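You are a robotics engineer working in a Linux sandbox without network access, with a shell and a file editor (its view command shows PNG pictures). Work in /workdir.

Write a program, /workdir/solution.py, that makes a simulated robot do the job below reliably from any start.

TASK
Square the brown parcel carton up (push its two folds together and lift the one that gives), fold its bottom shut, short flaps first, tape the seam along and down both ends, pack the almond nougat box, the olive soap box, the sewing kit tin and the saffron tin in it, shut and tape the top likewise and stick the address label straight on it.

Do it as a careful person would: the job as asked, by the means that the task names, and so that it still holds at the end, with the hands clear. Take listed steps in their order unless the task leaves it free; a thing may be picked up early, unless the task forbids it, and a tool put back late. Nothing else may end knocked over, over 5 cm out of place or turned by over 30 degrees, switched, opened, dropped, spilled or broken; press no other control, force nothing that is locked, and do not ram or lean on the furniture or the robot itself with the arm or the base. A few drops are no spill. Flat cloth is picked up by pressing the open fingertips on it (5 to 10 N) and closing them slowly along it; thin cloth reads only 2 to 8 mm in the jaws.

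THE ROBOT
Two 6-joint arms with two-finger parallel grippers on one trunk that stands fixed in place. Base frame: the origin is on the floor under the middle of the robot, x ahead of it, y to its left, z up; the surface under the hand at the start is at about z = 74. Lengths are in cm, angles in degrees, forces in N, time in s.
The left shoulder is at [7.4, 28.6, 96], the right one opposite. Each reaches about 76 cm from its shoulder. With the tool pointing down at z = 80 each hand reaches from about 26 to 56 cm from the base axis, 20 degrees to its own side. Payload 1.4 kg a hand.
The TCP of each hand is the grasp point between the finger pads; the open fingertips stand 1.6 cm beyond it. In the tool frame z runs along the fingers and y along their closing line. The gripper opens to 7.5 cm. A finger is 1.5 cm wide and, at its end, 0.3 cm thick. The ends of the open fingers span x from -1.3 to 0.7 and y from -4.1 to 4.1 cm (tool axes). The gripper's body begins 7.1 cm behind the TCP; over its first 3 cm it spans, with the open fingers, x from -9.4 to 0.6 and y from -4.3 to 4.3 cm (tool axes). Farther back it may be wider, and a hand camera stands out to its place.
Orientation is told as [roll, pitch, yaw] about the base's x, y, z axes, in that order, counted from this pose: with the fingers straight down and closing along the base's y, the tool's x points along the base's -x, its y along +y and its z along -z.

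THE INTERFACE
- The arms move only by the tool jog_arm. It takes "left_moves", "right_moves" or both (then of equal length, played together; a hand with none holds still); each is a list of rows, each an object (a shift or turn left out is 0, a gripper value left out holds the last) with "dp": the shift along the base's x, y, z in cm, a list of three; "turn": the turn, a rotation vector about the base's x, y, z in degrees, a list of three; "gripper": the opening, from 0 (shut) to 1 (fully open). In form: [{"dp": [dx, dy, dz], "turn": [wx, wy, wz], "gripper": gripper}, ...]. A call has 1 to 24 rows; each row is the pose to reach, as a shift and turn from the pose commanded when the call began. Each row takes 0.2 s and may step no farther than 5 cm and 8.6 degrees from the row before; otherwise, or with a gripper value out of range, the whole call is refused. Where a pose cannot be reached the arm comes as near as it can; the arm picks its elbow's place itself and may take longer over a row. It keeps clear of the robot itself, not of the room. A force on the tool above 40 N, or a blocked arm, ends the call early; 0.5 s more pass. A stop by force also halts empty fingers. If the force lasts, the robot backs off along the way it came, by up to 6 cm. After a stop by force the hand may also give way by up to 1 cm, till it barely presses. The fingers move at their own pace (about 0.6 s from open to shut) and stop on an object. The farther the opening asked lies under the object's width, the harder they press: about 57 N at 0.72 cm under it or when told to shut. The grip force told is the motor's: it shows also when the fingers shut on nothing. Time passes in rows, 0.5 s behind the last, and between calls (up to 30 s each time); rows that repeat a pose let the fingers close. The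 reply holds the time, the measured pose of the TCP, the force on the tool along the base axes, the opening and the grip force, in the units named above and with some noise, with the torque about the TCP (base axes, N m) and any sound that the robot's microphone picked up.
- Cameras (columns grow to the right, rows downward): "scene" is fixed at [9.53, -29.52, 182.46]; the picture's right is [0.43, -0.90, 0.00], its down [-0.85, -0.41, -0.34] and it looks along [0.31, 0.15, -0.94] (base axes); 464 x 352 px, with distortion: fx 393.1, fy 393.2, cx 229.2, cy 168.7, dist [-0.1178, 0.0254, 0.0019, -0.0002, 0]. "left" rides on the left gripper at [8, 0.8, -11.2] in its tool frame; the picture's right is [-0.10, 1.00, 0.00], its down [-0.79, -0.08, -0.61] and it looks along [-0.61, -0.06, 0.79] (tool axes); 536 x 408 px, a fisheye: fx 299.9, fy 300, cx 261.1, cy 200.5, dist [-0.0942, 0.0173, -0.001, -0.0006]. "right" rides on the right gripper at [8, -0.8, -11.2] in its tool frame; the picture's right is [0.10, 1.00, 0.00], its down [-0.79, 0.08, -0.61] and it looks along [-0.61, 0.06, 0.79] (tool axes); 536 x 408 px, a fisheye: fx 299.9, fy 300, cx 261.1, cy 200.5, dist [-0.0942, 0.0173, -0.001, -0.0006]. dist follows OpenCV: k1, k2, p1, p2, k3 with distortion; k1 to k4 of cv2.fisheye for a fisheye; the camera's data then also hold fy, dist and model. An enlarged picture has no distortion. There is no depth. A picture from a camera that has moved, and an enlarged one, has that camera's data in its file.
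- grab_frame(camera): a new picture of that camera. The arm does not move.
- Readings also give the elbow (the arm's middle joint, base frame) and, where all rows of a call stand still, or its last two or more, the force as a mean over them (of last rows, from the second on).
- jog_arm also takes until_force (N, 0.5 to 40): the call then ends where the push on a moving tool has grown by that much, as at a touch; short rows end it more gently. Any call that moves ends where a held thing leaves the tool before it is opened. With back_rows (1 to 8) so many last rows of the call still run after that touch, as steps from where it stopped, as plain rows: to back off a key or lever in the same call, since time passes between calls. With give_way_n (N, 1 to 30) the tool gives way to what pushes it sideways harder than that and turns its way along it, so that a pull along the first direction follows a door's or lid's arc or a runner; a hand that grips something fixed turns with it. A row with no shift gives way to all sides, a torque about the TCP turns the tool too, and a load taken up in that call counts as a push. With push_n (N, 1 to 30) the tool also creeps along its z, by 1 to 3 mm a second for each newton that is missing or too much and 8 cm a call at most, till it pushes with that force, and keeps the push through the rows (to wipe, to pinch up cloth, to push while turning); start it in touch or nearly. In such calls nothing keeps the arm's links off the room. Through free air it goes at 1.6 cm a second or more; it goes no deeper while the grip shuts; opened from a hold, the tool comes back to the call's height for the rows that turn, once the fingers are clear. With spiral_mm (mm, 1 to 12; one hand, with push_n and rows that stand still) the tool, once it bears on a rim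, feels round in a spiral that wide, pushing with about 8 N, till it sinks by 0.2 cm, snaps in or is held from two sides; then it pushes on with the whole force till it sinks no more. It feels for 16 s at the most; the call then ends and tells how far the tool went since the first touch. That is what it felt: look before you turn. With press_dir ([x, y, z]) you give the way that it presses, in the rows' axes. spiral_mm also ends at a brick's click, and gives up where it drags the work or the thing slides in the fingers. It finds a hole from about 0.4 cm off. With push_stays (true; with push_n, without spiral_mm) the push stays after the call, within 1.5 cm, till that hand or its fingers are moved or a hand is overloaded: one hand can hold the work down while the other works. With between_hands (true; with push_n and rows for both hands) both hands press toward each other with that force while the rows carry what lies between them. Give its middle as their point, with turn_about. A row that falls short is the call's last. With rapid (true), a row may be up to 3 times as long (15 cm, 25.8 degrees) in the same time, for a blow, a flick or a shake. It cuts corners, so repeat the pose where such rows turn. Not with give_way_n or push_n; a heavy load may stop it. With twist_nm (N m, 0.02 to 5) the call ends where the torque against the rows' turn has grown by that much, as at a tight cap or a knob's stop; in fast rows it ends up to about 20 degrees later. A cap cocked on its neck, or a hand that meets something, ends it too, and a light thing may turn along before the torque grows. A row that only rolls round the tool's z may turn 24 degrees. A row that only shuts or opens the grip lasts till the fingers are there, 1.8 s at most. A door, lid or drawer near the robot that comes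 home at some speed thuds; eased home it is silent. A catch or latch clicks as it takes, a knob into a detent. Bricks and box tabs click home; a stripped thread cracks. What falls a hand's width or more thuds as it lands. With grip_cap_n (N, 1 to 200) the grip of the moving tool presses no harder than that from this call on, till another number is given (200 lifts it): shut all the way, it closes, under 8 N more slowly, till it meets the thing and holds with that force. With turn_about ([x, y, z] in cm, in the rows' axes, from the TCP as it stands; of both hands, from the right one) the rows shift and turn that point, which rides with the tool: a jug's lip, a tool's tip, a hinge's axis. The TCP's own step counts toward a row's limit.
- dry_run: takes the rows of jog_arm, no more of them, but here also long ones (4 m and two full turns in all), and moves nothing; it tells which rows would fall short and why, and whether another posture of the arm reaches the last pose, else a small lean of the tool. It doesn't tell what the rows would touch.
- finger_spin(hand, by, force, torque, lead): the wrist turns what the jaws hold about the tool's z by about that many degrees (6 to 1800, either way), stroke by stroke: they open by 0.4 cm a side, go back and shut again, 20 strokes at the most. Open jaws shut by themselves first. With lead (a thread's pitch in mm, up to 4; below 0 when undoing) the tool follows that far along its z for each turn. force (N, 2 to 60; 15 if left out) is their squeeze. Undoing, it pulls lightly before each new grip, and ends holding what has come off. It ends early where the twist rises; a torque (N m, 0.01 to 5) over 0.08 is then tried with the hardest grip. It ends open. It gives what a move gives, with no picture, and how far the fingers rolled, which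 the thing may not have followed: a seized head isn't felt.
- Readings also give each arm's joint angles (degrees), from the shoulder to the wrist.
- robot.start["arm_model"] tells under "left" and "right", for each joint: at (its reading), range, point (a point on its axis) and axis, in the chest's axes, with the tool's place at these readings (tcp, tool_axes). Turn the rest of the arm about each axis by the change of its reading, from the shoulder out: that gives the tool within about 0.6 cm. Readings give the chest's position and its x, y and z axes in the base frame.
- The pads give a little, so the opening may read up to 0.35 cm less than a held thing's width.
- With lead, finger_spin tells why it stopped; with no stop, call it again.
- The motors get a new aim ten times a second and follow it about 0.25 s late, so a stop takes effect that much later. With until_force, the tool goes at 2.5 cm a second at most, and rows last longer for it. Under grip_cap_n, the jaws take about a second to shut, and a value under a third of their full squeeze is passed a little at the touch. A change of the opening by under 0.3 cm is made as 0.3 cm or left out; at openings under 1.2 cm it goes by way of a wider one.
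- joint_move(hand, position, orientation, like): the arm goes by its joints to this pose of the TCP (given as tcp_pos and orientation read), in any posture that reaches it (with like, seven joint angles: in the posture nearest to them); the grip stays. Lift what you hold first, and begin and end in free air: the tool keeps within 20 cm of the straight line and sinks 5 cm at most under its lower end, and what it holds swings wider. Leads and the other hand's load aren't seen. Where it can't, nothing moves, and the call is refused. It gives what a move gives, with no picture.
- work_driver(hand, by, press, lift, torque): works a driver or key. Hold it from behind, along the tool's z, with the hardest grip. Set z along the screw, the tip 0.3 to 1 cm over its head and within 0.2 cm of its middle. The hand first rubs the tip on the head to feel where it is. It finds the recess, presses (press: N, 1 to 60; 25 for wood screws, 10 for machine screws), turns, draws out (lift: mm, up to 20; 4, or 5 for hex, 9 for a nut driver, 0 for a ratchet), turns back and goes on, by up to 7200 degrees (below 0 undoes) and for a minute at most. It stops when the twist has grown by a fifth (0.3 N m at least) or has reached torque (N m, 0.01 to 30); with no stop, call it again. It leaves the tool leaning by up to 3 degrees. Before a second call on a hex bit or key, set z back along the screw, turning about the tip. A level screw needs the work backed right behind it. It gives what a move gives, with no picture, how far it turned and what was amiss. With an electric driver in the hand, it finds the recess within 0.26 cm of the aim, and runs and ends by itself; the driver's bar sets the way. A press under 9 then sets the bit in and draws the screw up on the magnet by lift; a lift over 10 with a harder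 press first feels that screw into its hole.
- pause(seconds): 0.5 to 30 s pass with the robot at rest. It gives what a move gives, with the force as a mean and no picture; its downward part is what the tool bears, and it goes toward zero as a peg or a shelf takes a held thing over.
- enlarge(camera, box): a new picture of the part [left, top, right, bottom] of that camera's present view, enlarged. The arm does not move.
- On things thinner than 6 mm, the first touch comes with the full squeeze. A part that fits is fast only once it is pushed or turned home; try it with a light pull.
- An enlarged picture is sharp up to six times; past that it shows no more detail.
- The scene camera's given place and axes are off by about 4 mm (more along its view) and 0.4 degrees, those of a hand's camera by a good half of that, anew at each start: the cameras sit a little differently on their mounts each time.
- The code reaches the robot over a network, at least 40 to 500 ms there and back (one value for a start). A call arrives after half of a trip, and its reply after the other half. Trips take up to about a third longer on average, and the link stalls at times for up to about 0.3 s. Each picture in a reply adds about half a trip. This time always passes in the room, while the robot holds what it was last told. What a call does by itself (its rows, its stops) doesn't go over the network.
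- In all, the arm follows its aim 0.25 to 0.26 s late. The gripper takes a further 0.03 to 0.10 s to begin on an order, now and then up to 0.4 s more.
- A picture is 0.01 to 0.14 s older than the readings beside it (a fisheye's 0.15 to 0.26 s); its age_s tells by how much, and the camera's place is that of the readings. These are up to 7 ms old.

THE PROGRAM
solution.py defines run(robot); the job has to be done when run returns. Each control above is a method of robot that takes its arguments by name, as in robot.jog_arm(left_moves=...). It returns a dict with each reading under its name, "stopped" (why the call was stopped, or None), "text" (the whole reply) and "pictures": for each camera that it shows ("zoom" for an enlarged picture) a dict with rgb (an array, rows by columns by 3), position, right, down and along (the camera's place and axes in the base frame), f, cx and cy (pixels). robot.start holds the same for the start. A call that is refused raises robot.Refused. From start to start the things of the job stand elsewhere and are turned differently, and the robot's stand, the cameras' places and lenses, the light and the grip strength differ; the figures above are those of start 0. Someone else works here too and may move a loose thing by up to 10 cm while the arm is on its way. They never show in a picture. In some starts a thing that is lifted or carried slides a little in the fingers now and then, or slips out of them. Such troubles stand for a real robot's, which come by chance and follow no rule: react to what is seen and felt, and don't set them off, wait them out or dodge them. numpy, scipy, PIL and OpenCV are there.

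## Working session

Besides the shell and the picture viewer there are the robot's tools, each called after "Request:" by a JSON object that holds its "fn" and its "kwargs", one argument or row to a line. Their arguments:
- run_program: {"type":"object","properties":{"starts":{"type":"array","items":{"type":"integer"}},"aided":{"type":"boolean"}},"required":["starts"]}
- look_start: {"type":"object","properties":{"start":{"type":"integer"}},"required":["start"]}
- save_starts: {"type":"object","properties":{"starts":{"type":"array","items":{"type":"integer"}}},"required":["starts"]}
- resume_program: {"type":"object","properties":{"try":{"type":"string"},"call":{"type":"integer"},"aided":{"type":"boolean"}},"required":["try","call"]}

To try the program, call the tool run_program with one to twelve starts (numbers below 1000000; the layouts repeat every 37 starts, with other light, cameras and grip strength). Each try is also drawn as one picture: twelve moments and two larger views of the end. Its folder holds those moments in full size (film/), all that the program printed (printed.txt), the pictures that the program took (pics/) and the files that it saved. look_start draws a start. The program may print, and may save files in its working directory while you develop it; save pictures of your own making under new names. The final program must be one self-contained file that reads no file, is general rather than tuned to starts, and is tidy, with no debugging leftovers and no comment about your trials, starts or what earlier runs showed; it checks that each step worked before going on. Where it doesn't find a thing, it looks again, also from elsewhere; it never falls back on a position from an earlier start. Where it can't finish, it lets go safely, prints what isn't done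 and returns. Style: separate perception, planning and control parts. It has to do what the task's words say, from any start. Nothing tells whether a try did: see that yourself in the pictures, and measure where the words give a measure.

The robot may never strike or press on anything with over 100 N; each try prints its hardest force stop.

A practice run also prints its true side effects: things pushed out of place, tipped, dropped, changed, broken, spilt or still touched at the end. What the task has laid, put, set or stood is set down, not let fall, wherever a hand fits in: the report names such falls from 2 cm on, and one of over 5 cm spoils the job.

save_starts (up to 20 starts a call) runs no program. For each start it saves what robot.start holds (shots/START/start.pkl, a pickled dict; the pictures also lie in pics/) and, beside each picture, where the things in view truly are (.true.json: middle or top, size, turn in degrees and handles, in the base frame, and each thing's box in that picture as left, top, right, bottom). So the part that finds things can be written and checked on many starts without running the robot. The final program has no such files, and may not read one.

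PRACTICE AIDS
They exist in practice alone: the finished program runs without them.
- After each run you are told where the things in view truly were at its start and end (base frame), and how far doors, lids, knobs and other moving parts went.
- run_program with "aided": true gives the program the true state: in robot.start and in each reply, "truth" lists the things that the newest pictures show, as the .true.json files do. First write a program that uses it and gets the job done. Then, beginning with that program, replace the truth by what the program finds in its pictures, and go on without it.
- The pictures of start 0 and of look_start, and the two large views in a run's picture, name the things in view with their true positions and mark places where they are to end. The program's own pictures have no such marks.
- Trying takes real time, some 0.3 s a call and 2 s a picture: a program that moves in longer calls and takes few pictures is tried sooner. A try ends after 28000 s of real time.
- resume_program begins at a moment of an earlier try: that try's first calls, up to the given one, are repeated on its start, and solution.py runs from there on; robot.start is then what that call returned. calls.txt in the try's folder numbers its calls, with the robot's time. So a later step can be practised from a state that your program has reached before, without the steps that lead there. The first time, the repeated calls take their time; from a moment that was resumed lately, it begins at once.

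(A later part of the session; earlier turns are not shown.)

```bash
cd /workdir; ls; wc -l prog/*.py dev/*.py | grep -v layouts; cat build.sh; cat dev/log.py
```

```text
__pycache__
build.sh
data
dev
mk.sh
mont.py
pics
prog
res.py
runs
shots
solution.py
src
start0
tools
v
   200 prog/a_geom.py
   130 prog/b_things.py
   444 prog/c_see.py
   185 prog/d_plan.py
   477 prog/d_strokes.py
   168 prog/e_control.py
   212 prog/f_eyes.py
   611 prog/g_job.py
    28 prog/h_main.py
   121 dev/log.py
    13 dev/probe.py
    69 dev/truth_eyes.py
  2660 total
#!/bin/bash
# build.sh [extra dev files...] ; stdin is put before the dev files
cd /workdir; cat prog/[a-h]_*.py - "$@" > solution.py; python3 -m py_compile solution.py


# ---- development only: logging, truth, resuming ----
import pickle, traceback, time as _time
np.set_printoptions(suppress=True, linewidth=200, precision=2)
_LOG = open('log.txt', 'w')
def log(*a):
    print(*a, file=_LOG, flush=True)
def room_state(r):
    c = r.carton
    return dict(things=dict(r.things), poses=dict(r.poses), homes=dict(r.homes), near_edge=r.near_edge, carton=None if c is None else (c.place.copy(), dict(c.upper), c.lower))
def set_room(r, s):
    r.things, r.poses, r.near_edge = dict(s['things']), dict(s['poses']), s['near_edge']
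    r.homes = dict(s.get('homes', {}))
    r.carton = None if s['carton'] is None else Carton(*s['carton'])
def phase():
    st = [f.name for f in traceback.extract_stack()]
    return '/'.join([f for f in st if f not in ('<module>', 'call', 'play', 'move', 'grip', '<lambda>', 'run', '__init__', 'phase', '<listcomp>', '_run_code')][-2:])
_Arms = Arms
class Arms(_Arms):
    def __init__(self, robot, room):
        super().__init__(robot, room)
        self.n = 0; self.views = []; self.pics = []; self.trace = []
        self.T = {}; self.merge()
    def merge(self):
        self.T.update(self.truth())
    def call(self, name, **k):
        r = super().call(name, **k); self.n += 1
        if r.get('pictures'): self.pics.append((self.n, list(r['pictures'])[0]))
        if r.get('heard') and r['heard'].replace('rip', '').strip(', '): log('  HEARD', self.n, phase(), r['heard'])
        if r.get('stopped'): log('  STOP', self.n, phase(), r['stopped'][:110])
        for key in r:
            if 'out of reach' in key: log('  SHORT', self.n, phase(), key[:5], r[key][:110])
        return r
    def play(self, rows, grip=None, **o):
        s = super().play(rows, grip, **o)
        self.trace.append(dict(n=self.n, phase=phase(), t=self.state['time_s'], aim=dict(self.aim), at={h: self.at(h) for h in HANDS}, F={h: self.force(h) for h in HANDS},
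                               opening={h: self.opening(h) for h in HANDS}, heard=list(self.heard), room=room_state(self.room), held=dict(self.held), weight=dict(self.weight)))
        return s
    def truth(self):
        return {t["name"].replace("brown parcel carton ", ""): t for t in self.state.get("truth", [])}
    def record(self, tag, **ctx):
        self.views.append(dict(tag=tag, n=self.n, pics=self.pics, truth=self.truth(), at={h: self.at(h) for h in HANDS}, opening={h: self.opening(h) for h in HANDS}, room=room_state(self.room), **ctx))
        self.pics = []
    def dump(self):
        pickle.dump(self.views, open('views.pkl', 'wb')); pickle.dump(self.trace, open('trace.pkl', 'wb'))
_route = route
def route(body, A, B, obstacles):
    nodes, lack = _route(body, A, B, obstacles)
    if lack > 1.0: log('  route lacks', body.hand, phase(), round(lack, 1), len(nodes))
    return nodes, lack

def true_carton(T, old):
    """(place, corner, upper angles, lower angles) from the truth."""
    walls = [t for k, t in T.items() if k.endswith('wall')]
    F = [(k, vec(*t['pivot']), vec(*t['axis']), t['now']) for k, t in T.items() if k.endswith('flap')]
    if not F: return old.place, 90, {}, {}, -1, 0
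    if walls: ax = vec(*walls[0]['axis'])
    else: ax = old.T[:3, 2]
    tilt = math.degrees(math.asin(min(1, abs(ax[2]))))
    model = Carton((*old.place[:3], 90 if tilt > 45 else 0), old.upper, old.lower)
    for it in range(3):
        pairs = []
        for k, p, a, now in F:
            short = k.split()[0] in ('left', 'right')
            c = [(np.linalg.norm(model.flap_frame(s, 0, e)[:3, 3] - p), s, e) for s in (('left', 'right') if short else ('near', 'far')) for e in (1, -1)]
            _, s, e = min(c); pairs.append((s, e, p, a, now))
        if tilt > 45: dy = np.mean([wrap(yaw_of(a) - yaw_of(model.flap_frame(s, 0, e)[:3, 1]), 180) for s, e, p, a, now in pairs])
        else: dy = wrap(yaw_of(ax) - model.yaw, 180)
        model = model.moved(model.place + (0, 0, dy, 0))
        d = np.mean([p - model.flap_frame(s, 0, e)[:3, 3] for s, e, p, a, now in pairs], axis=0)
        model = model.moved(model.place + (d[0], d[1], 0, 0))
    w = (T.get('left wall') or T.get('right wall') or {}).get('now', 90)
    if tilt < 45 and 'inside' in T and not old.lower:
        c = T['inside']; p = np.r_[c['top'][:2], 0] + 4.5 * heading(model.yaw) - 8.6 * cosd(w) * heading(model.yaw + 90)
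        if np.linalg.norm(p[:2] - model.place[:2]) < 3: model = model.moved((*p[:2], model.yaw, 0))
    return model.place, w, {s: round(now) for s, e, p, a, now in pairs if e == 1}, {s: round(now) for s, e, p, a, now in pairs if e == -1}, round(tilt), round(d[2], 1)
def true_gun(T, Y):
    t = T['red tape gun']; c = vec(*t['centre']); m = vec(*t['handles'][0]); d = c - m
    n = unit(np.cross(d, Y)); X = rot(n, -math.degrees(math.atan2(1.7, 9.4))) @ unit(d)
    return pose(c, np.column_stack([X, np.cross(n, X), n]))
def true_pose(T, name):
    if name == 'flat':
        c = T['inside']; yaw = c['yaw'] + 90
        return level(*(np.r_[c['top'][:2], 74] + 4.5 * heading(yaw) - 8.5 * heading(yaw + 90)), wrap(yaw, 180))
    t = T[{'gun': 'red tape gun', 'label': 'address label'}.get(name, name)]
    return level(*t['centre'], t['yaw'] + 90 * (name == 'label'))
def rollrep(a, tag, grip=None):
    a.look('scene'); T = a.truth(); s = ''; a.pics.pop()
    tc = true_carton(T, a.room.carton); C = a.room.carton if tc is None else a.room.carton.moved(tc[0])
    if 'red tape gun' in T:
        G = inv(C.T) @ true_gun(T, a.at('left')[:3, 1]); r = apply(G, ROLLER)
        s = f's {-r[1]:.1f} n {r[0]:.1f} z {r[2] - TOP:.1f} g {math.degrees(math.asin(G[1, 0])):.0f} side {math.degrees(math.asin(G[0, 0])):.0f}'
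    if grip is not None:
        G = inv(a.room.carton.T) @ a.at('left') @ inv(grip); r = apply(G, ROLLER)
        s += f' | read s {-r[1]:.1f} n {r[0]:.1f} z {r[2] - TOP:.1f} g {math.degrees(math.asin(G[1, 0])):.0f} side {math.degrees(math.asin(G[0, 0])):.0f}'
    log(f'  [{a.n}]', tag, s, '| box', None if tc is None else np.round(tc[0] - a.room.carton.place, 1)[:3], None if tc is None else [tc[2].get(k) for k in ('near', 'far')], *a.heard)
if globals().get('ROLLREP', True):
    _roll = Taping.roll
    def roll(self, stations, **o):
        r = _roll(self, stations, **o); rollrep(self.arms, str(tuple(round(float(v), 1) for v in stations[-1])), self.grip); return r
    Taping.roll = roll

def run(robot):
    arms = Arms(robot, Room()); eyes = Eyes(arms); first, last = 0, globals().get('LAST', 99); snaps = {}
    R = globals().get('RESUME')
    if R:
        first, arms.n, arms.aim, arms.rests = R['step'], R['n'], R['aim'], R['rests']; set_room(arms.room, R['room']); eyes.__dict__.update(R['eyes'])
    try:
        for i, (what, step) in list(enumerate(STEPS))[first:last + 1]:
            snaps[i] = dict(step=i, n=arms.n, aim=dict(arms.aim), rests=dict(arms.rests), room=room_state(arms.room), eyes={k: v for k, v in eyes.__dict__.items() if k in ('correction',)})
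            pickle.dump(snaps, open('snaps.pkl', 'wb'))
            log(f'== {i} {what} [{arms.n}] t{arms.state["time_s"]:.0f}')
            step(arms, eyes); arms.dump()
        i += 1
        snaps[i] = dict(step=i, n=arms.n, aim=dict(arms.aim), rests=dict(arms.rests), room=room_state(arms.room), eyes={k: v for k, v in eyes.__dict__.items() if k in ('correction',)})
        pickle.dump(snaps, open('snaps.pkl', 'wb'))
        log(f'== done [{arms.n}] t{arms.state["time_s"]:.0f}')
    except Exception as e:
        log('FAILED', arms.n, traceback.format_exc()[-700:]); print('FAILED', what, repr(e))
    arms.dump()
```

```bash
cd /workdir; cat prog/f_eyes.py prog/h_main.py
```

```text
# ======================================================================================
# Looking: which pictures are taken, and what the room's record learns from them
# ======================================================================================

# The hand that handles each thing, the middle of the part of the table where it is sought, and that part's reach
HAUNTS = {"gun": ("left", (50, 27), (18, 16)), "label": ("left", (48, 45), (18, 14)), "flat": ("right", (42, -8), (16, 22)),
          **dict.fromkeys(GOODS, ("right", (46, -35), (28, 28)))}


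class Eyes:
    """Takes pictures and keeps the room's record in step with what they show."""

    def __init__(self, arms):
        self.arms, self.room = arms, arms.room
        self.greys, self.offset = {}, np.zeros(3)
        self.scene = self.look("scene")

    def prepared(self, camera, name):
        if name not in self.greys:
            self.greys[name] = grey_of(camera)
        camera.grey = self.greys[name]
        camera.T[:3, 3] += self.offset * (name == "scene")
        camera.hide(TRUNK)
        for hand in HANDS:
            camera.hide(limbs(hand, self.arms.at(hand), self.arms.opening(hand))[:3 if hand == name else None])
        return camera

    def look(self, name):
        return self.prepared(self.arms.look(name), name)

    def zoom(self, points, spare):
        """An enlarged scene picture of these points and of so many pixels around them."""
        pixels, size = self.scene.project(points), vec(*self.scene.rgb.shape[1::-1])
        box = *np.clip(pixels.min(axis=0) - spare, 0, size - 40), *np.clip(pixels.max(axis=0) + spare, 40, size)
        return self.prepared(self.arms.enlarge("scene", box), "scene")

    def look_at(self, hand, target, distance, *view):
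        self.arms.travel({hand: plan_viewing(self.room, hand, target, distance, *view)}, grip={hand: 7.5})
        return self.look(hand)

    def note(self, name, T):
        if T is not None:
            self.room.put(name, T)
        return T

    # The things on the table

    def haunt(self, name):
        _, middle, reach = HAUNTS[name]
        if name == "label" and "gun" in self.room.poses:
            middle, reach = self.room.poses["gun"][:2, 3] + (-2, 16), (14, 8)
        return level(*middle, TABLE, 0), reach

    def find(self, name, camera=None):
        """Seek a thing with the scene camera and, failing that, with a hand's camera from several places."""
        hand, (near, reach) = HAUNTS[name][0], self.haunt(name)
        camera = camera or self.zoom(apply(near, rectangle(*2 * vec(*reach) + np.abs(LOOKS[name].parts).max())), 8)
        found = spot_thing(camera, name, near, reach)
        if found is not None:
            return self.note(name, found)
        for shift in ((0, 0), *CORNERS / 2):
            target = near[:3, 3] + (*np.multiply(shift, reach), 3)
            found = spot_thing(self.look_at(hand, target, 30), name, pose(target), (14, 14))
            if found is not None:
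                return self.note(name, found)
        raise Failure(f"the {name} is nowhere to be seen")

    def bounds(self, camera):
        room = self.room
        beside = room.poses["gun"][1, 3] if "gun" in room.poses else 22
        room.near_edge, foot, end = find_bounds(camera, beside)
        room.things["leaflet"] = leaflet_blocks(foot, end)
        room.things["wall"] = [span((-40, beside + 25, 60), (120, 100, 170))]

    def survey(self):
        """Find the bounds of the workplace and all the things, from behind arms that hide as little as may be."""
        arms, room = self.arms, self.room
        for name in ("gun", "label"):
            self.note(name, spot_thing(self.scene, name, *self.haunt(name)))
        self.bounds(self.scene)
        arms.rests = {hand: plan_rest(room, hand, self.scene.T[:3, 3]) for hand in HANDS}
        arms.park()
        self.find("flat")
        self.calibrate()
        arms.park()
        whole = self.look("scene")
        self.find("gun")
        self.bounds(whole)
        self.find("label")
        self.goods(GOODS)

    def goods(self, names):
        """Find these goods, and whatever else stands among them."""
        near, reach = self.haunt(NOUGAT)
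        camera = self.zoom(apply(near, rectangle(*2 * vec(*reach))), 8)
        for name in names:
            self.find(name, camera)
        known = [apply(T, LOOKS[name].parts) for name, T in self.room.poses.items() if name in (*GOODS, "flat") and name in self.room.things]
        self.room.things["clutter"] = find_clutter(camera, np.vstack(known))

    def calibrate(self):
        """Learn how far the scene camera is off, from where the hands' cameras see the flat carton's corners."""
        gaps = []
        for end in (-1, 1):
            corners = {hand: vec(end * (WALL / 2 + FLAP), -MIRROR[hand] * FLAT / 2, 0.6) for hand in HANDS}
            points = {hand: apply(self.room.poses["flat"], corner + (-2, 0, 5)) for hand, corner in corners.items()}
            goals = {hand: tip_at(point, reaching(hand, point, least=0)) for hand, point in points.items()}
            obstacles = Obstacles(self.room.blocks())
            goals = {hand: T for hand, T in goals.items() if margin(Body(hand, 7.5), [(T, obstacles)]) > 1}
            if goals:
                self.arms.travel(goals, grip=dict.fromkeys(goals, 7.5))
                flat = self.flat()
            for hand in goals:
                seen, share, contrast = fit_thing(self.look(hand), "flat", flat, corners[hand])
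                gap = apply(seen - flat, corners[hand])
                if share > 0.5 and contrast > 0.6 and np.linalg.norm(gap) < 4:
                    gaps.append(gap)
        self.offset = np.median(gaps + [np.zeros(3)] * (len(gaps) < 3), axis=0)
        self.room.put("flat", shifted(self.room.poses["flat"], self.offset))

    def flat(self):
        near = self.room.poses["flat"]
        found = spot_thing(self.zoom(apply(near, LOOKS["flat"].parts[0]), 35), "flat", near, (14, 14), 0.5)
        if found is None:
            self.arms.park()
            return self.find("flat")
        return self.note("flat", found)

    def shows(self, name):
        """Whether the scene camera still shows a thing where it was."""
        near = self.room.poses[name]
        return spot_thing(self.zoom(apply(near, rectangle(24, 24)), 4), name, near, (4, 4)) is not None

    def close_look(self, hand, name):
        """The pose of a thing near where it was, as this hand's camera shows it; None if it does not."""
        part = "handle" if name == "gun" else name
        return self.note(name, spot_thing(self.look(hand), part, self.room.poses[name], (12, 12), 0.3))

    # The carton

    def carton(self, *hands, loose=()):
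        """Park the hands (both, if none is named) and find the carton. The angles of loose flaps are taken as seen."""
        self.arms.park(*hands)
        old = self.room.carton
        for attempt in range(4):
            camera = (self.zoom(outline(old)[:, :3], (14, 60)[attempt]) if attempt < 2 else
                      self.look_at("right", old.T[:3, 3], 38, (65, 45)[attempt - 2]))
            found, share, contrast = find_carton(camera, old, loose)
            if share > 0.4 and contrast > 0.55:
                self.room.carton = Carton(found.place, {**old.upper, **{side: found.upper[side] for side in loose}}, old.lower, found.skew)
                return camera
        raise Failure("the carton is not to be seen as it should be")

    def bottom_up(self, camera):
        """Whether the carton that was to be laid on its side still shows its tape on top."""
        standing = find_carton(camera, Carton((*self.room.carton.place[:3], 90), 90))[0]
        if np.sum(tape_on(camera, standing.T @ level(0, 0, TOP + CARD, 90), 20, 10) > 0.1) > 4:
            self.room.carton = Carton(standing.place, 90)
            return True
        return False

    def taped(self):
        """Whether tape lies all along the seam and down both ends."""
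        camera, carton = self.carton(), self.room.carton
        if np.any(tape_on(camera, carton.T @ level(0, 0, TOP + CARD, 90), LONG - 1.5, 12) < 0.06):
            return False
        walls = {hand: carton.flap_frame(hand, 0) @ pose((CARD / 2, 0, -2.3), rot(EY, 90)) for hand in HANDS}
        self.arms.travel({hand: plan_viewing(self.room, hand, wall[:3, 3], 24, 40, yaw_of(-wall[:3, 2])) for hand, wall in walls.items()},
                         grip=dict.fromkeys(HANDS, 7.5))
        return not any(0 < len(found := tape_on(self.look(hand), wall, 4, 2)) and found.max() < 0.04 for hand, wall in walls.items())

    def packed(self, name):
        """Whether the right hand's camera shows this good in the carton."""
        plan = Plan(self.look("right"), self.room.carton.T, (SHORT / 2, LONG / 2), 0.2)
        return np.sum(plan.evidence(**LOOKS[name].colours) > 0.6) * plan.cell ** 2 > 2

    def astray(self, name):
        """Whether the scene camera shows this good on the table."""
        self.arms.park()
        near, reach = level(44, -15, TABLE, 0), (30, 48)
        found = spot_thing(self.zoom(apply(near, rectangle(*2 * vec(*reach))), 4), name, near, reach)
        if found is None or (np.abs(apply(inv(self.room.carton.T), found[:3, 3])[:2]) < (SHORT / 2, LONG / 2)).all():
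            return False
        self.room.put(name, found)
        return True

    # Things in the left hand

    def gun_grip(self):
        """How the gun has come to hang in the fingers."""
        grip, _, contrast = find_gun(self.look("left"), self.arms.at("left"), UPRIGHT_GRIP, vec(2, 0.1, 0.6, 1, 6, 1))
        return grip if contrast > 0.3 else UPRIGHT_GRIP

    def sight_gun(self, grip, spreads, height=None):
        """The grip that makes the arm's readings agree with where the scene camera sees the gun."""
        tool = self.arms.at("left")
        camera = self.zoom(apply(tool @ inv(grip), HELD_GUN.reshape(-1, 3)), 22)
        seen, share, contrast = find_gun(camera, tool, grip, spreads, height)
        return seen if share > 0.25 and contrast > 0.25 else grip

    def held_label(self, near):
        """The motion from this level pose to the label's in the hand; None if it is not in sight."""
        motion, share, contrast = find_held_label(self.zoom(apply(near, rectangle(22, 22, -3)), 6), near)
        return motion if share > 0.5 and contrast > 0.45 else None

    def stuck_label(self, place):
        """The label's pose on the parcel, near this one; None if it is not there."""
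        camera = self.zoom(outline(self.room.carton)[:, :3], 14)
        seen, share, contrast = fit_thing(camera, "stuck", place)
        return place if share < 0.5 else seen if contrast > 0.45 else None


def let_go(arms):
    """Leave things safely: put down what is held, open the hands and withdraw them."""
    if arms.weight["left"] and arms.holds("left", HANDLE_WIDTH):
        back_off(arms)
        return_gun(arms, UPRIGHT_GRIP[0, 3])
    for hand in HANDS:
        if arms.held[hand] is not None:
            arms.move({hand: [shifted(arms.at(hand), (TABLE + 2 - arms.at(hand)[2, 3]) * EZ)]}, step=1.5, until_force=12)
        arms.grip(hand, min(arms.opening(hand) + 2, 7.5))
        arms.carrying(hand)
    back_off(arms)
    arms.park()


def run(robot):
    arms = Arms(robot, Room())
    eyes = Eyes(arms)
    for done, (_, step) in enumerate(STEPS):
        try:
            step(arms, eyes)
        except (Failure, robot.Refused) as trouble:
            print(f"Stopped: {trouble}. Not done:", "; ".join(what for what, _ in STEPS[done:]))
            with contextlib.suppress(Failure, robot.Refused):
                let_go(arms)
            return
    print("The parcel is packed, taped and labelled.")
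```

```bash
cd /workdir; cat prog/g_job.py | sed -n 1,330p
```

```text
# ======================================================================================
# The job, step by step
# ======================================================================================

# --------------------------------------------------------------------------------------
# Squaring up
# --------------------------------------------------------------------------------------

def pop(arms, eyes, place, firmness):
    """Push the folds together, lift the right one and push on till the carton gives. Returns its left fold, or None."""
    room = arms.room
    for attempt in range(4):
        flat = room.poses["flat"]
        offset = plan_fold_hold(room, flat)
        arms.travel(beside_folds(flat, offset, 7), grip=dict.fromkeys(HANDS, 0))
        if np.less(apart(flat, eyes.flat()), (0.8, 3)).all():
            break
    yaw, left, place = yaw_of(flat[:3, 0]), apply(flat, (offset, FLAT / 2, 0)), place + offset * EX
    clear = left + max(TRUNK_FRONT + 2 - apply(flat, (-WALL / 2 - FLAP, -FLAT / 2, 0))[0], 0) * flat[:3, 0]

    def held(share, force, lift, leans, first=clear):
        turned, at = yaw * (1 - share), first + share * (place - first)
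        return squeezing(at, at + FLAT * unit(FLAT * heading(turned - 90) + lift * EZ), force, turned, leans, (2, 2 * (lift == 0)))

    arms.move(together([beside_folds(flat, offset, -0.7)]), step=1.5)
    slope = 14 + 4 * firmness
    for way in ([held(0, 0, 0, (0, 0), left), held(0, 9, 0, (0, 4), left)], [held(0, 9, 0, (0, 8)), held(0, 9, 3, (0, slope))],
                [held(share, 9, 7, (29 * share ** 2, slope)) for share in (0, 0.25, 0.5, 0.75, 1)]):
        arms.move(together(way), step=1.5, turn=4.0)
        if abs(arms.span() - FLAT) > 3:
            bears = arms.aim["right"][1, 3] - arms.at("right")[1, 3] > 0.9 and arms.fingertip("right")[2] > TABLE + 2
            return vec(*arms.fingertip("left")[:2], TABLE) if bears and abs(yaw) < 8 and 34 < arms.span() < FLAT else None
    widest = arms.span() + 0.06 * 9
    for force, leans in ((14, (29, 6)), (18, (29, -4)), (21, (32, -12)), (24, (37, -15)), (27, (42, -18)), (30, (46, -18)), (33, (48, -18))):
        stop = arms.move(together([held(1, force, 7.5, leans)]), step=1.5, turn=4.0)
        width = arms.span() + 0.06 * force
        if stop or arms.span() < 36:
            break
        if width < widest - 0.6:
            return place
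        widest = max(widest, width)
    return None


def press_over(arms, left, first, seconds):
    """Press the tube's corner well past square and hold it there, since the creases spring back."""
    arms.move({"right": [unfolding(left, angle, 0)["right"] for angle in range(first, 151, 5)]}, step=2)
    arms.wait(seconds)
    back = [unfolding(left, angle, 0)["right"] for angle in range(140, 79, -10)]
    arms.move({"right": back + [shifted(back[-1], (0, -8, 6))]}, step=2)


def square_up(arms, eyes):
    room = arms.room
    start, end = squaring_places(room)
    for attempt in range(4):
        left = pop(arms, eyes, start, attempt)
        if left is not None:
            break
        arms.move({hand: [shifted(arms.at(hand), 5 * EZ)] for hand in HANDS})
        eyes.flat()
    else:
        raise Failure("the flat carton does not give")
    room.take("flat")
    forces = [(28, 18), (33, 10), (40, 6), (50, 4)] + [(angle, 3 if angle < 90 else 1.5) for angle in range(55, 101, 5)]
    shift = vec(np.clip(left[0], end[0] - 3, end[0] + 3), *end[1:]) - left
    arms.move(together([unfolding(left + np.clip((angle - 50) / 45, 0, 1) * shift, angle, force) for angle, force in forces]), step=2)
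    left = left + shift
    off = shifted(arms.aim["left"], (0, 4, 2))
    arms.move({"left": [off, shifted(off, (-2, 5, 8)), pose((34, end[1] + 24, 97), down(0, 0, -20))]}, hold=0)
    press_over(arms, left, 105, 25)
    room.carton = Carton((end[0], end[1] - LONG / 2, 0, 0))
    for attempt in range(3):
        eyes.carton()
        corner = 90 - room.carton.skew
        if corner > 89.5 or attempt == 2:
            break
        left = vec(*room.carton.place[:2], TABLE) + (LONG + SHORT * cosd(corner)) / 2 * EY
        arms.travel({"right": shifted(unfolding(left, corner, 0)["right"], (0, -5, 3))})
        press_over(arms, left, int(corner), 45)
    if not 80 < corner < 105:
        raise Failure("the carton does not stay square")


# --------------------------------------------------------------------------------------
# Moving the carton
# --------------------------------------------------------------------------------------

def carry(arms, place):
    """Pinch the far flap, raise the carton by it if it lies, and stand it at this place."""
    room, lying = arms.room, arms.room.carton.place[3] < 45
    cartons = glide(room.carton, place, 10 if lying else 5)
    before, *way, after = plan_carry(room, cartons)
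    lifted = [arms.bearing("right", shifted(T, 0.8 * EZ), [(1.2 * EZ, carton.T[:3, 3])]) for T, carton in zip(way, cartons)]
    arms.travel({"right": before}, grip={"right": 6.0})
    arms.move({"right": way[:1]}, step=1.5)
    if lying:
        arms.grip("right", 0, 4, hold=6)
        if arms.opening("right") < 0.15:
            arms.grip("right", 6.0)
            arms.move({"right": [before]})
            return
        arms.move({"right": lifted[1:4]}, step=1.2, turn=4.0)
    arms.grip("right", 0, 35, hold=5)
    arms.move({"right": lifted[3 * lying:]}, step=2.0, turn=4.0)
    arms.move({"right": [shifted(way[-1], -0.3 * EZ)]}, step=0.6)
    room.carton = cartons[-1]
    arms.grip("right", 3.5)
    arms.move({"right": [after]})


def stand_at(arms, eyes, place, leeway=1.0):
    for attempt in range(4):
        astray = arms.room.carton.place - place
        if max(np.hypot(*astray[:2]), abs(astray[2]) / 2) < leeway + 0.5 * attempt and astray[3] == 0:
            return
        carry(arms, place - (attempt > 0) * 0.5 * np.clip(astray, -3, 3) * (1, 1, 1, 0))
        eyes.carton()
    if arms.room.carton.place[3] < 45:
        raise Failure("the carton does not stand up")


def swing_over(arms, aside):
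    """Lift the carton between two fingertips, this far off its middle, so that it swings over; set it down on its side."""
    room, first = arms.room, arms.room.carton
    last = Carton(first.place * (1, 1, 0.5, 0) + (4, 0, 0, 0), 0, 90)
    last = last.moved(free_place(room, last, 2.5))
    start, end = apply(first.T, (-aside, 0, 0.2)), apply(last.T, (aside, 0, -0.2))
    aloft = vec(*end[:2], TABLE + 21)
    hold = plan_end_holds(room, [(start, first), (aloft, last), (end, last)])
    arms.travel(hold(start, first.yaw, 0, 3), grip=dict.fromkeys(HANDS, 0))
    arms.move(together([hold(start, first.yaw, force) for force in (0, 7, 15)] + [hold(start + 1.5 * EZ, first.yaw, 15)]),
              step=1.0, turn=3, grip_cap_n=200)
    if abs(arms.span() - LONG) > 2:
        arms.move(together([hold(start, first.yaw, 0), hold(start, first.yaw, 0, 4)]), step=1.2, turn=3)
    else:
        arms.move(together([hold(aloft + 0.7 * (start - aloft) * (1, 1, 0), first.yaw, 15), hold(aloft, last.yaw, 15)]), step=1.2, hold=3)
        arms.move(together([hold(end + 3 * EZ, last.yaw, 15), hold(end, last.yaw, 15)]), step=1.0)
        arms.move(together([hold(end, last.yaw, 0), hold(end, last.yaw, 0, 3)]), step=1.2, turn=3)
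        room.carton = last


def lay_down(arms, eyes):
    for aside in (5.0, 4.5, 5.5, 5.0):
        swing_over(arms, aside)
        if not eyes.bottom_up(eyes.carton()) and arms.room.carton.lower:
            return
        settle(arms, eyes, 1.5)
    raise Failure("the carton does not swing over")


def slide(arms, eyes, place):
    """Slide the carton, once it is stiff, to this place between two fingertips."""
    room = arms.room
    stations = [(apply(carton.T, (0, 0, 1.5)), carton) for carton in glide(room.carton, place, 5)]
    hold, way = plan_end_holds(room, stations[::2]), [(middle, carton.yaw) for middle, carton in stations]
    arms.travel(hold(*way[0], 0, 3), grip=dict.fromkeys(HANDS, 0))
    arms.move(together([hold(*way[0], 0)] + [hold(*station, 9) for station in way]), step=1.2, turn=3, hold=2, grip_cap_n=200)
    arms.move(together([hold(*way[-1], 0), hold(*way[-1], 0, 3)]), step=1.2, turn=3)
    room.carton = room.carton.moved(place)
    eyes.carton()


def settle(arms, eyes, leeway):
    """Slide the carton back to the work spot if it has strayed and has less room where it is."""
    room = arms.room
    spot, spares = work_spot(room, room.carton.lower), Workplace(room, room.carton.lower).spares
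    for attempt in range(2):
        astray = room.carton.place - spot
        cramped = min(spares(room.carton.place)) < min(*spares(spot), 1.0) - leeway / 2
        if max(np.hypot(*astray[:2]), abs(astray[2]) / 2.5) < (1 + attempt / 2) * leeway * (1 if cramped else 2.5):
            return
        slide(arms, eyes, spot)


def turn_parcel(arms, eyes):
    """Slide the parcel round till its seam runs across."""
    room = arms.room
    for attempt in range(2):
        if abs(room.carton.yaw) > 12:
            slide(arms, eyes, free_place(room, room.carton.moved(room.carton.place * (1, 1, 0, 1)), 4) + (0, 0, 5, 0))


# --------------------------------------------------------------------------------------
# Folding
# --------------------------------------------------------------------------------------

SHORT_FLAPS, LONG_FLAPS = dict(left="left", right="right"), dict(left="near", right="far")
OUTSIDE, TWISTED, SPRING_BACK = -27, 50, 0.6


class Folding:
    """Bends two opposite flaps in, one with each hand."""

    def __init__(self, arms, sides, last):
        self.arms, self.sides, self.carton = arms, sides, arms.room.carton
        self.rests = {hand: self.carton.upper[side] or -5 for hand, side in sides.items()}
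        first = OUTSIDE + max(0, min(self.rests.values()))
        self.styles = plan_creasing(arms.room, sides, first, last)
        arms.travel({hand: self.bending(hand, first) for hand in HANDS}, grip=dict.fromkeys(HANDS, 0))

    def bending(self, hand, angle):
        side = self.sides[hand]
        return creasing(self.carton, hand, side, self.styles[hand], angle, crease_force(side, angle, self.rests[hand]))

    def backed(self, hand, angle):
        """Commands with which one hand bends its flap and the other takes that push up, low on its own."""
        backer = other(hand)
        push = crease_force(self.sides[hand], angle, self.rests[hand]) * cosd(angle)
        stands = self.rests[backer] + 1.5 * push
        return {hand: self.bending(hand, angle),
                backer: creasing(self.carton, backer, self.sides[backer], self.styles[backer], stands, push / cosd(stands), True)}

    def break_creases(self):
        for hand in HANDS[::-1]:
            angles = [angle for angle in (-18, -5, 4, 12, 20, 30, 40, 50, 60) if angle > self.rests[hand] - 16]
            self.arms.move(together([self.backed(hand, angle) for angle in angles]), step=1.2, turn=4.0)
            self.rests[hand] = 30
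            self.arms.move(together([self.backed(hand, angle) for angle in (45, 30, 20)]), step=1.5, turn=4.0, hold=0)

    def bend(self, first, last, hands=HANDS):
        self.arms.move({hand: [self.bending(hand, angle) for angle in range(first, last + 1, 10)] for hand in hands},
                       step=1.2, turn=4.0)
        self.carton.upper.update({self.sides[hand]: last for hand in hands})

    def let_go(self, rest, hands=HANDS):
        self.rests.update(dict.fromkeys(hands, rest))
        ways = {hand: [self.bending(hand, angle) for angle in range(self.carton.upper[self.sides[hand]] - 10, rest - 26, -10)]
                for hand in hands}
        self.arms.move({hand: way + [shifted(way[-1], 3 * EZ)] for hand, way in ways.items()}, step=2.5)
        self.carton.upper.update({self.sides[hand]: rest for hand in hands})


def fold_long_flaps(arms, eyes):
    settle(arms, eyes, 1.5)
    folding = Folding(arms, LONG_FLAPS, 100)
    folding.bend(20, 100)
    arms.wait(8)
    folding.let_go(53)
    eyes.carton()
    settle(arms, eyes, 1.0)


def twist_in(arms, eyes, hand, side, last):
    """Pinch a flap and turn it in till its crease has given. Unlike a push, that neither shifts nor flattens the carton."""
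    room, torque = arms.room, 2.25 * (LONG + SHORT - SIDES[side][1])
    for deeper in (0, 1, 1.5):
        carton = room.carton
        grip = plan_twisting(room, hand, side, last, arms.body(other(hand)).at(arms.at(other(hand))))
        grip = (*grip[:2], grip[2] - deeper, grip[3])
        arms.travel({hand: twisting(carton, hand, side, grip, 0, off=6)}, grip={hand: 4.5})
        arms.move({hand: [twisting(carton, hand, side, grip, 0)]}, step=1.5)
        arms.grip(hand, 0, 200, hold=4)
        pinched = arms.holds(hand, CARD)
        if pinched:
            arms.move({hand: [twisting(carton, hand, side, grip, angle, torque) for angle in np.linspace(10, last, 5)]}, step=1.2, turn=4.0, hold=8)
            pinched, carton.upper[side] = arms.holds(hand, CARD), round(SPRING_BACK * last)
            arms.move({hand: [twisting(carton, hand, side, grip, carton.upper[side])]}, step=1.2, turn=4.0)
        arms.grip(hand, 2.5)
        arms.move({hand: [twisting(carton, hand, side, grip, carton.upper[side], off=6)]})
        if pinched:
            return
        carton.upper[side] = 0
        eyes.carton(hand)
    raise Failure(f"the {side} flap slips from the fingers")


def start_short_flaps(arms, eyes):
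    for side in ("right", "left"):
        twist_in(arms, eyes, "left", side, 45)
        eyes.carton()
    if arms.room.carton.lower:
        settle(arms, eyes, 1.5)
    folding = Folding(arms, SHORT_FLAPS, 140)
    folding.break_creases()
    return folding


def fold_bottom(arms, eyes):
    stand_at(arms, eyes, work_spot(arms.room, 0), 2.5)
    folding = start_short_flaps(arms, eyes)
    folding.bend(20, 140)
    arms.wait(8)
    folding.let_go(95)
    for side in ("far", "near"):
        eyes.carton()
        twist_in(arms, eyes, "right", side, TWISTED)
    eyes.carton()
    fold_long_flaps(arms, eyes)


def fold_top(arms, eyes):
    """The goods keep the left short flap from being folded over, so a finger holds it under the long ones."""
    room = arms.room
    eyes.carton()
    folding = start_short_flaps(arms, eyes)
    folding.bend(20, 110)
    folding.bend(120, 140, ["right"])
    arms.wait(10)
    folding.let_go(95, ["right"])
    style = plan_holding(room, TWISTED)
    for side in ("far", "near"):
        arms.move({"left": [holding(room.carton, style, 7)]}, step=1.2, turn=4.0)
        eyes.carton("right")
        twist_in(arms, eyes, "right", side, TWISTED)
    free = shifted(holding(room.carton, style), 2 * EZ)
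    arms.move({"left": [free, shifted(free, 4 * EZ + 3 * room.carton.outward("left"))]}, step=2)
    room.carton.upper["left"] = 90
    eyes.carton()
    fold_long_flaps(arms, eyes)


# --------------------------------------------------------------------------------------
# Taping
# --------------------------------------------------------------------------------------

def hover(arms, eyes, hand, name, plan, opening):
    """Bring a hand over a thing and look at it from there, till the thing is where it was thought to be."""
    for attempt in range(6):
        expected, (above, at) = arms.room.poses[name], plan()
        arms.travel({hand: above}, grip={hand: opening})
        seen = eyes.close_look(hand, name)
        if seen is None:
            arms.park()
            eyes.find(name)
        elif np.less(apart(expected, seen), (1.5, 8)).all():
            return seen @ inv(expected) @ above, seen @ inv(expected) @ at
    raise Failure(f"the {name} does not stay in sight")
```

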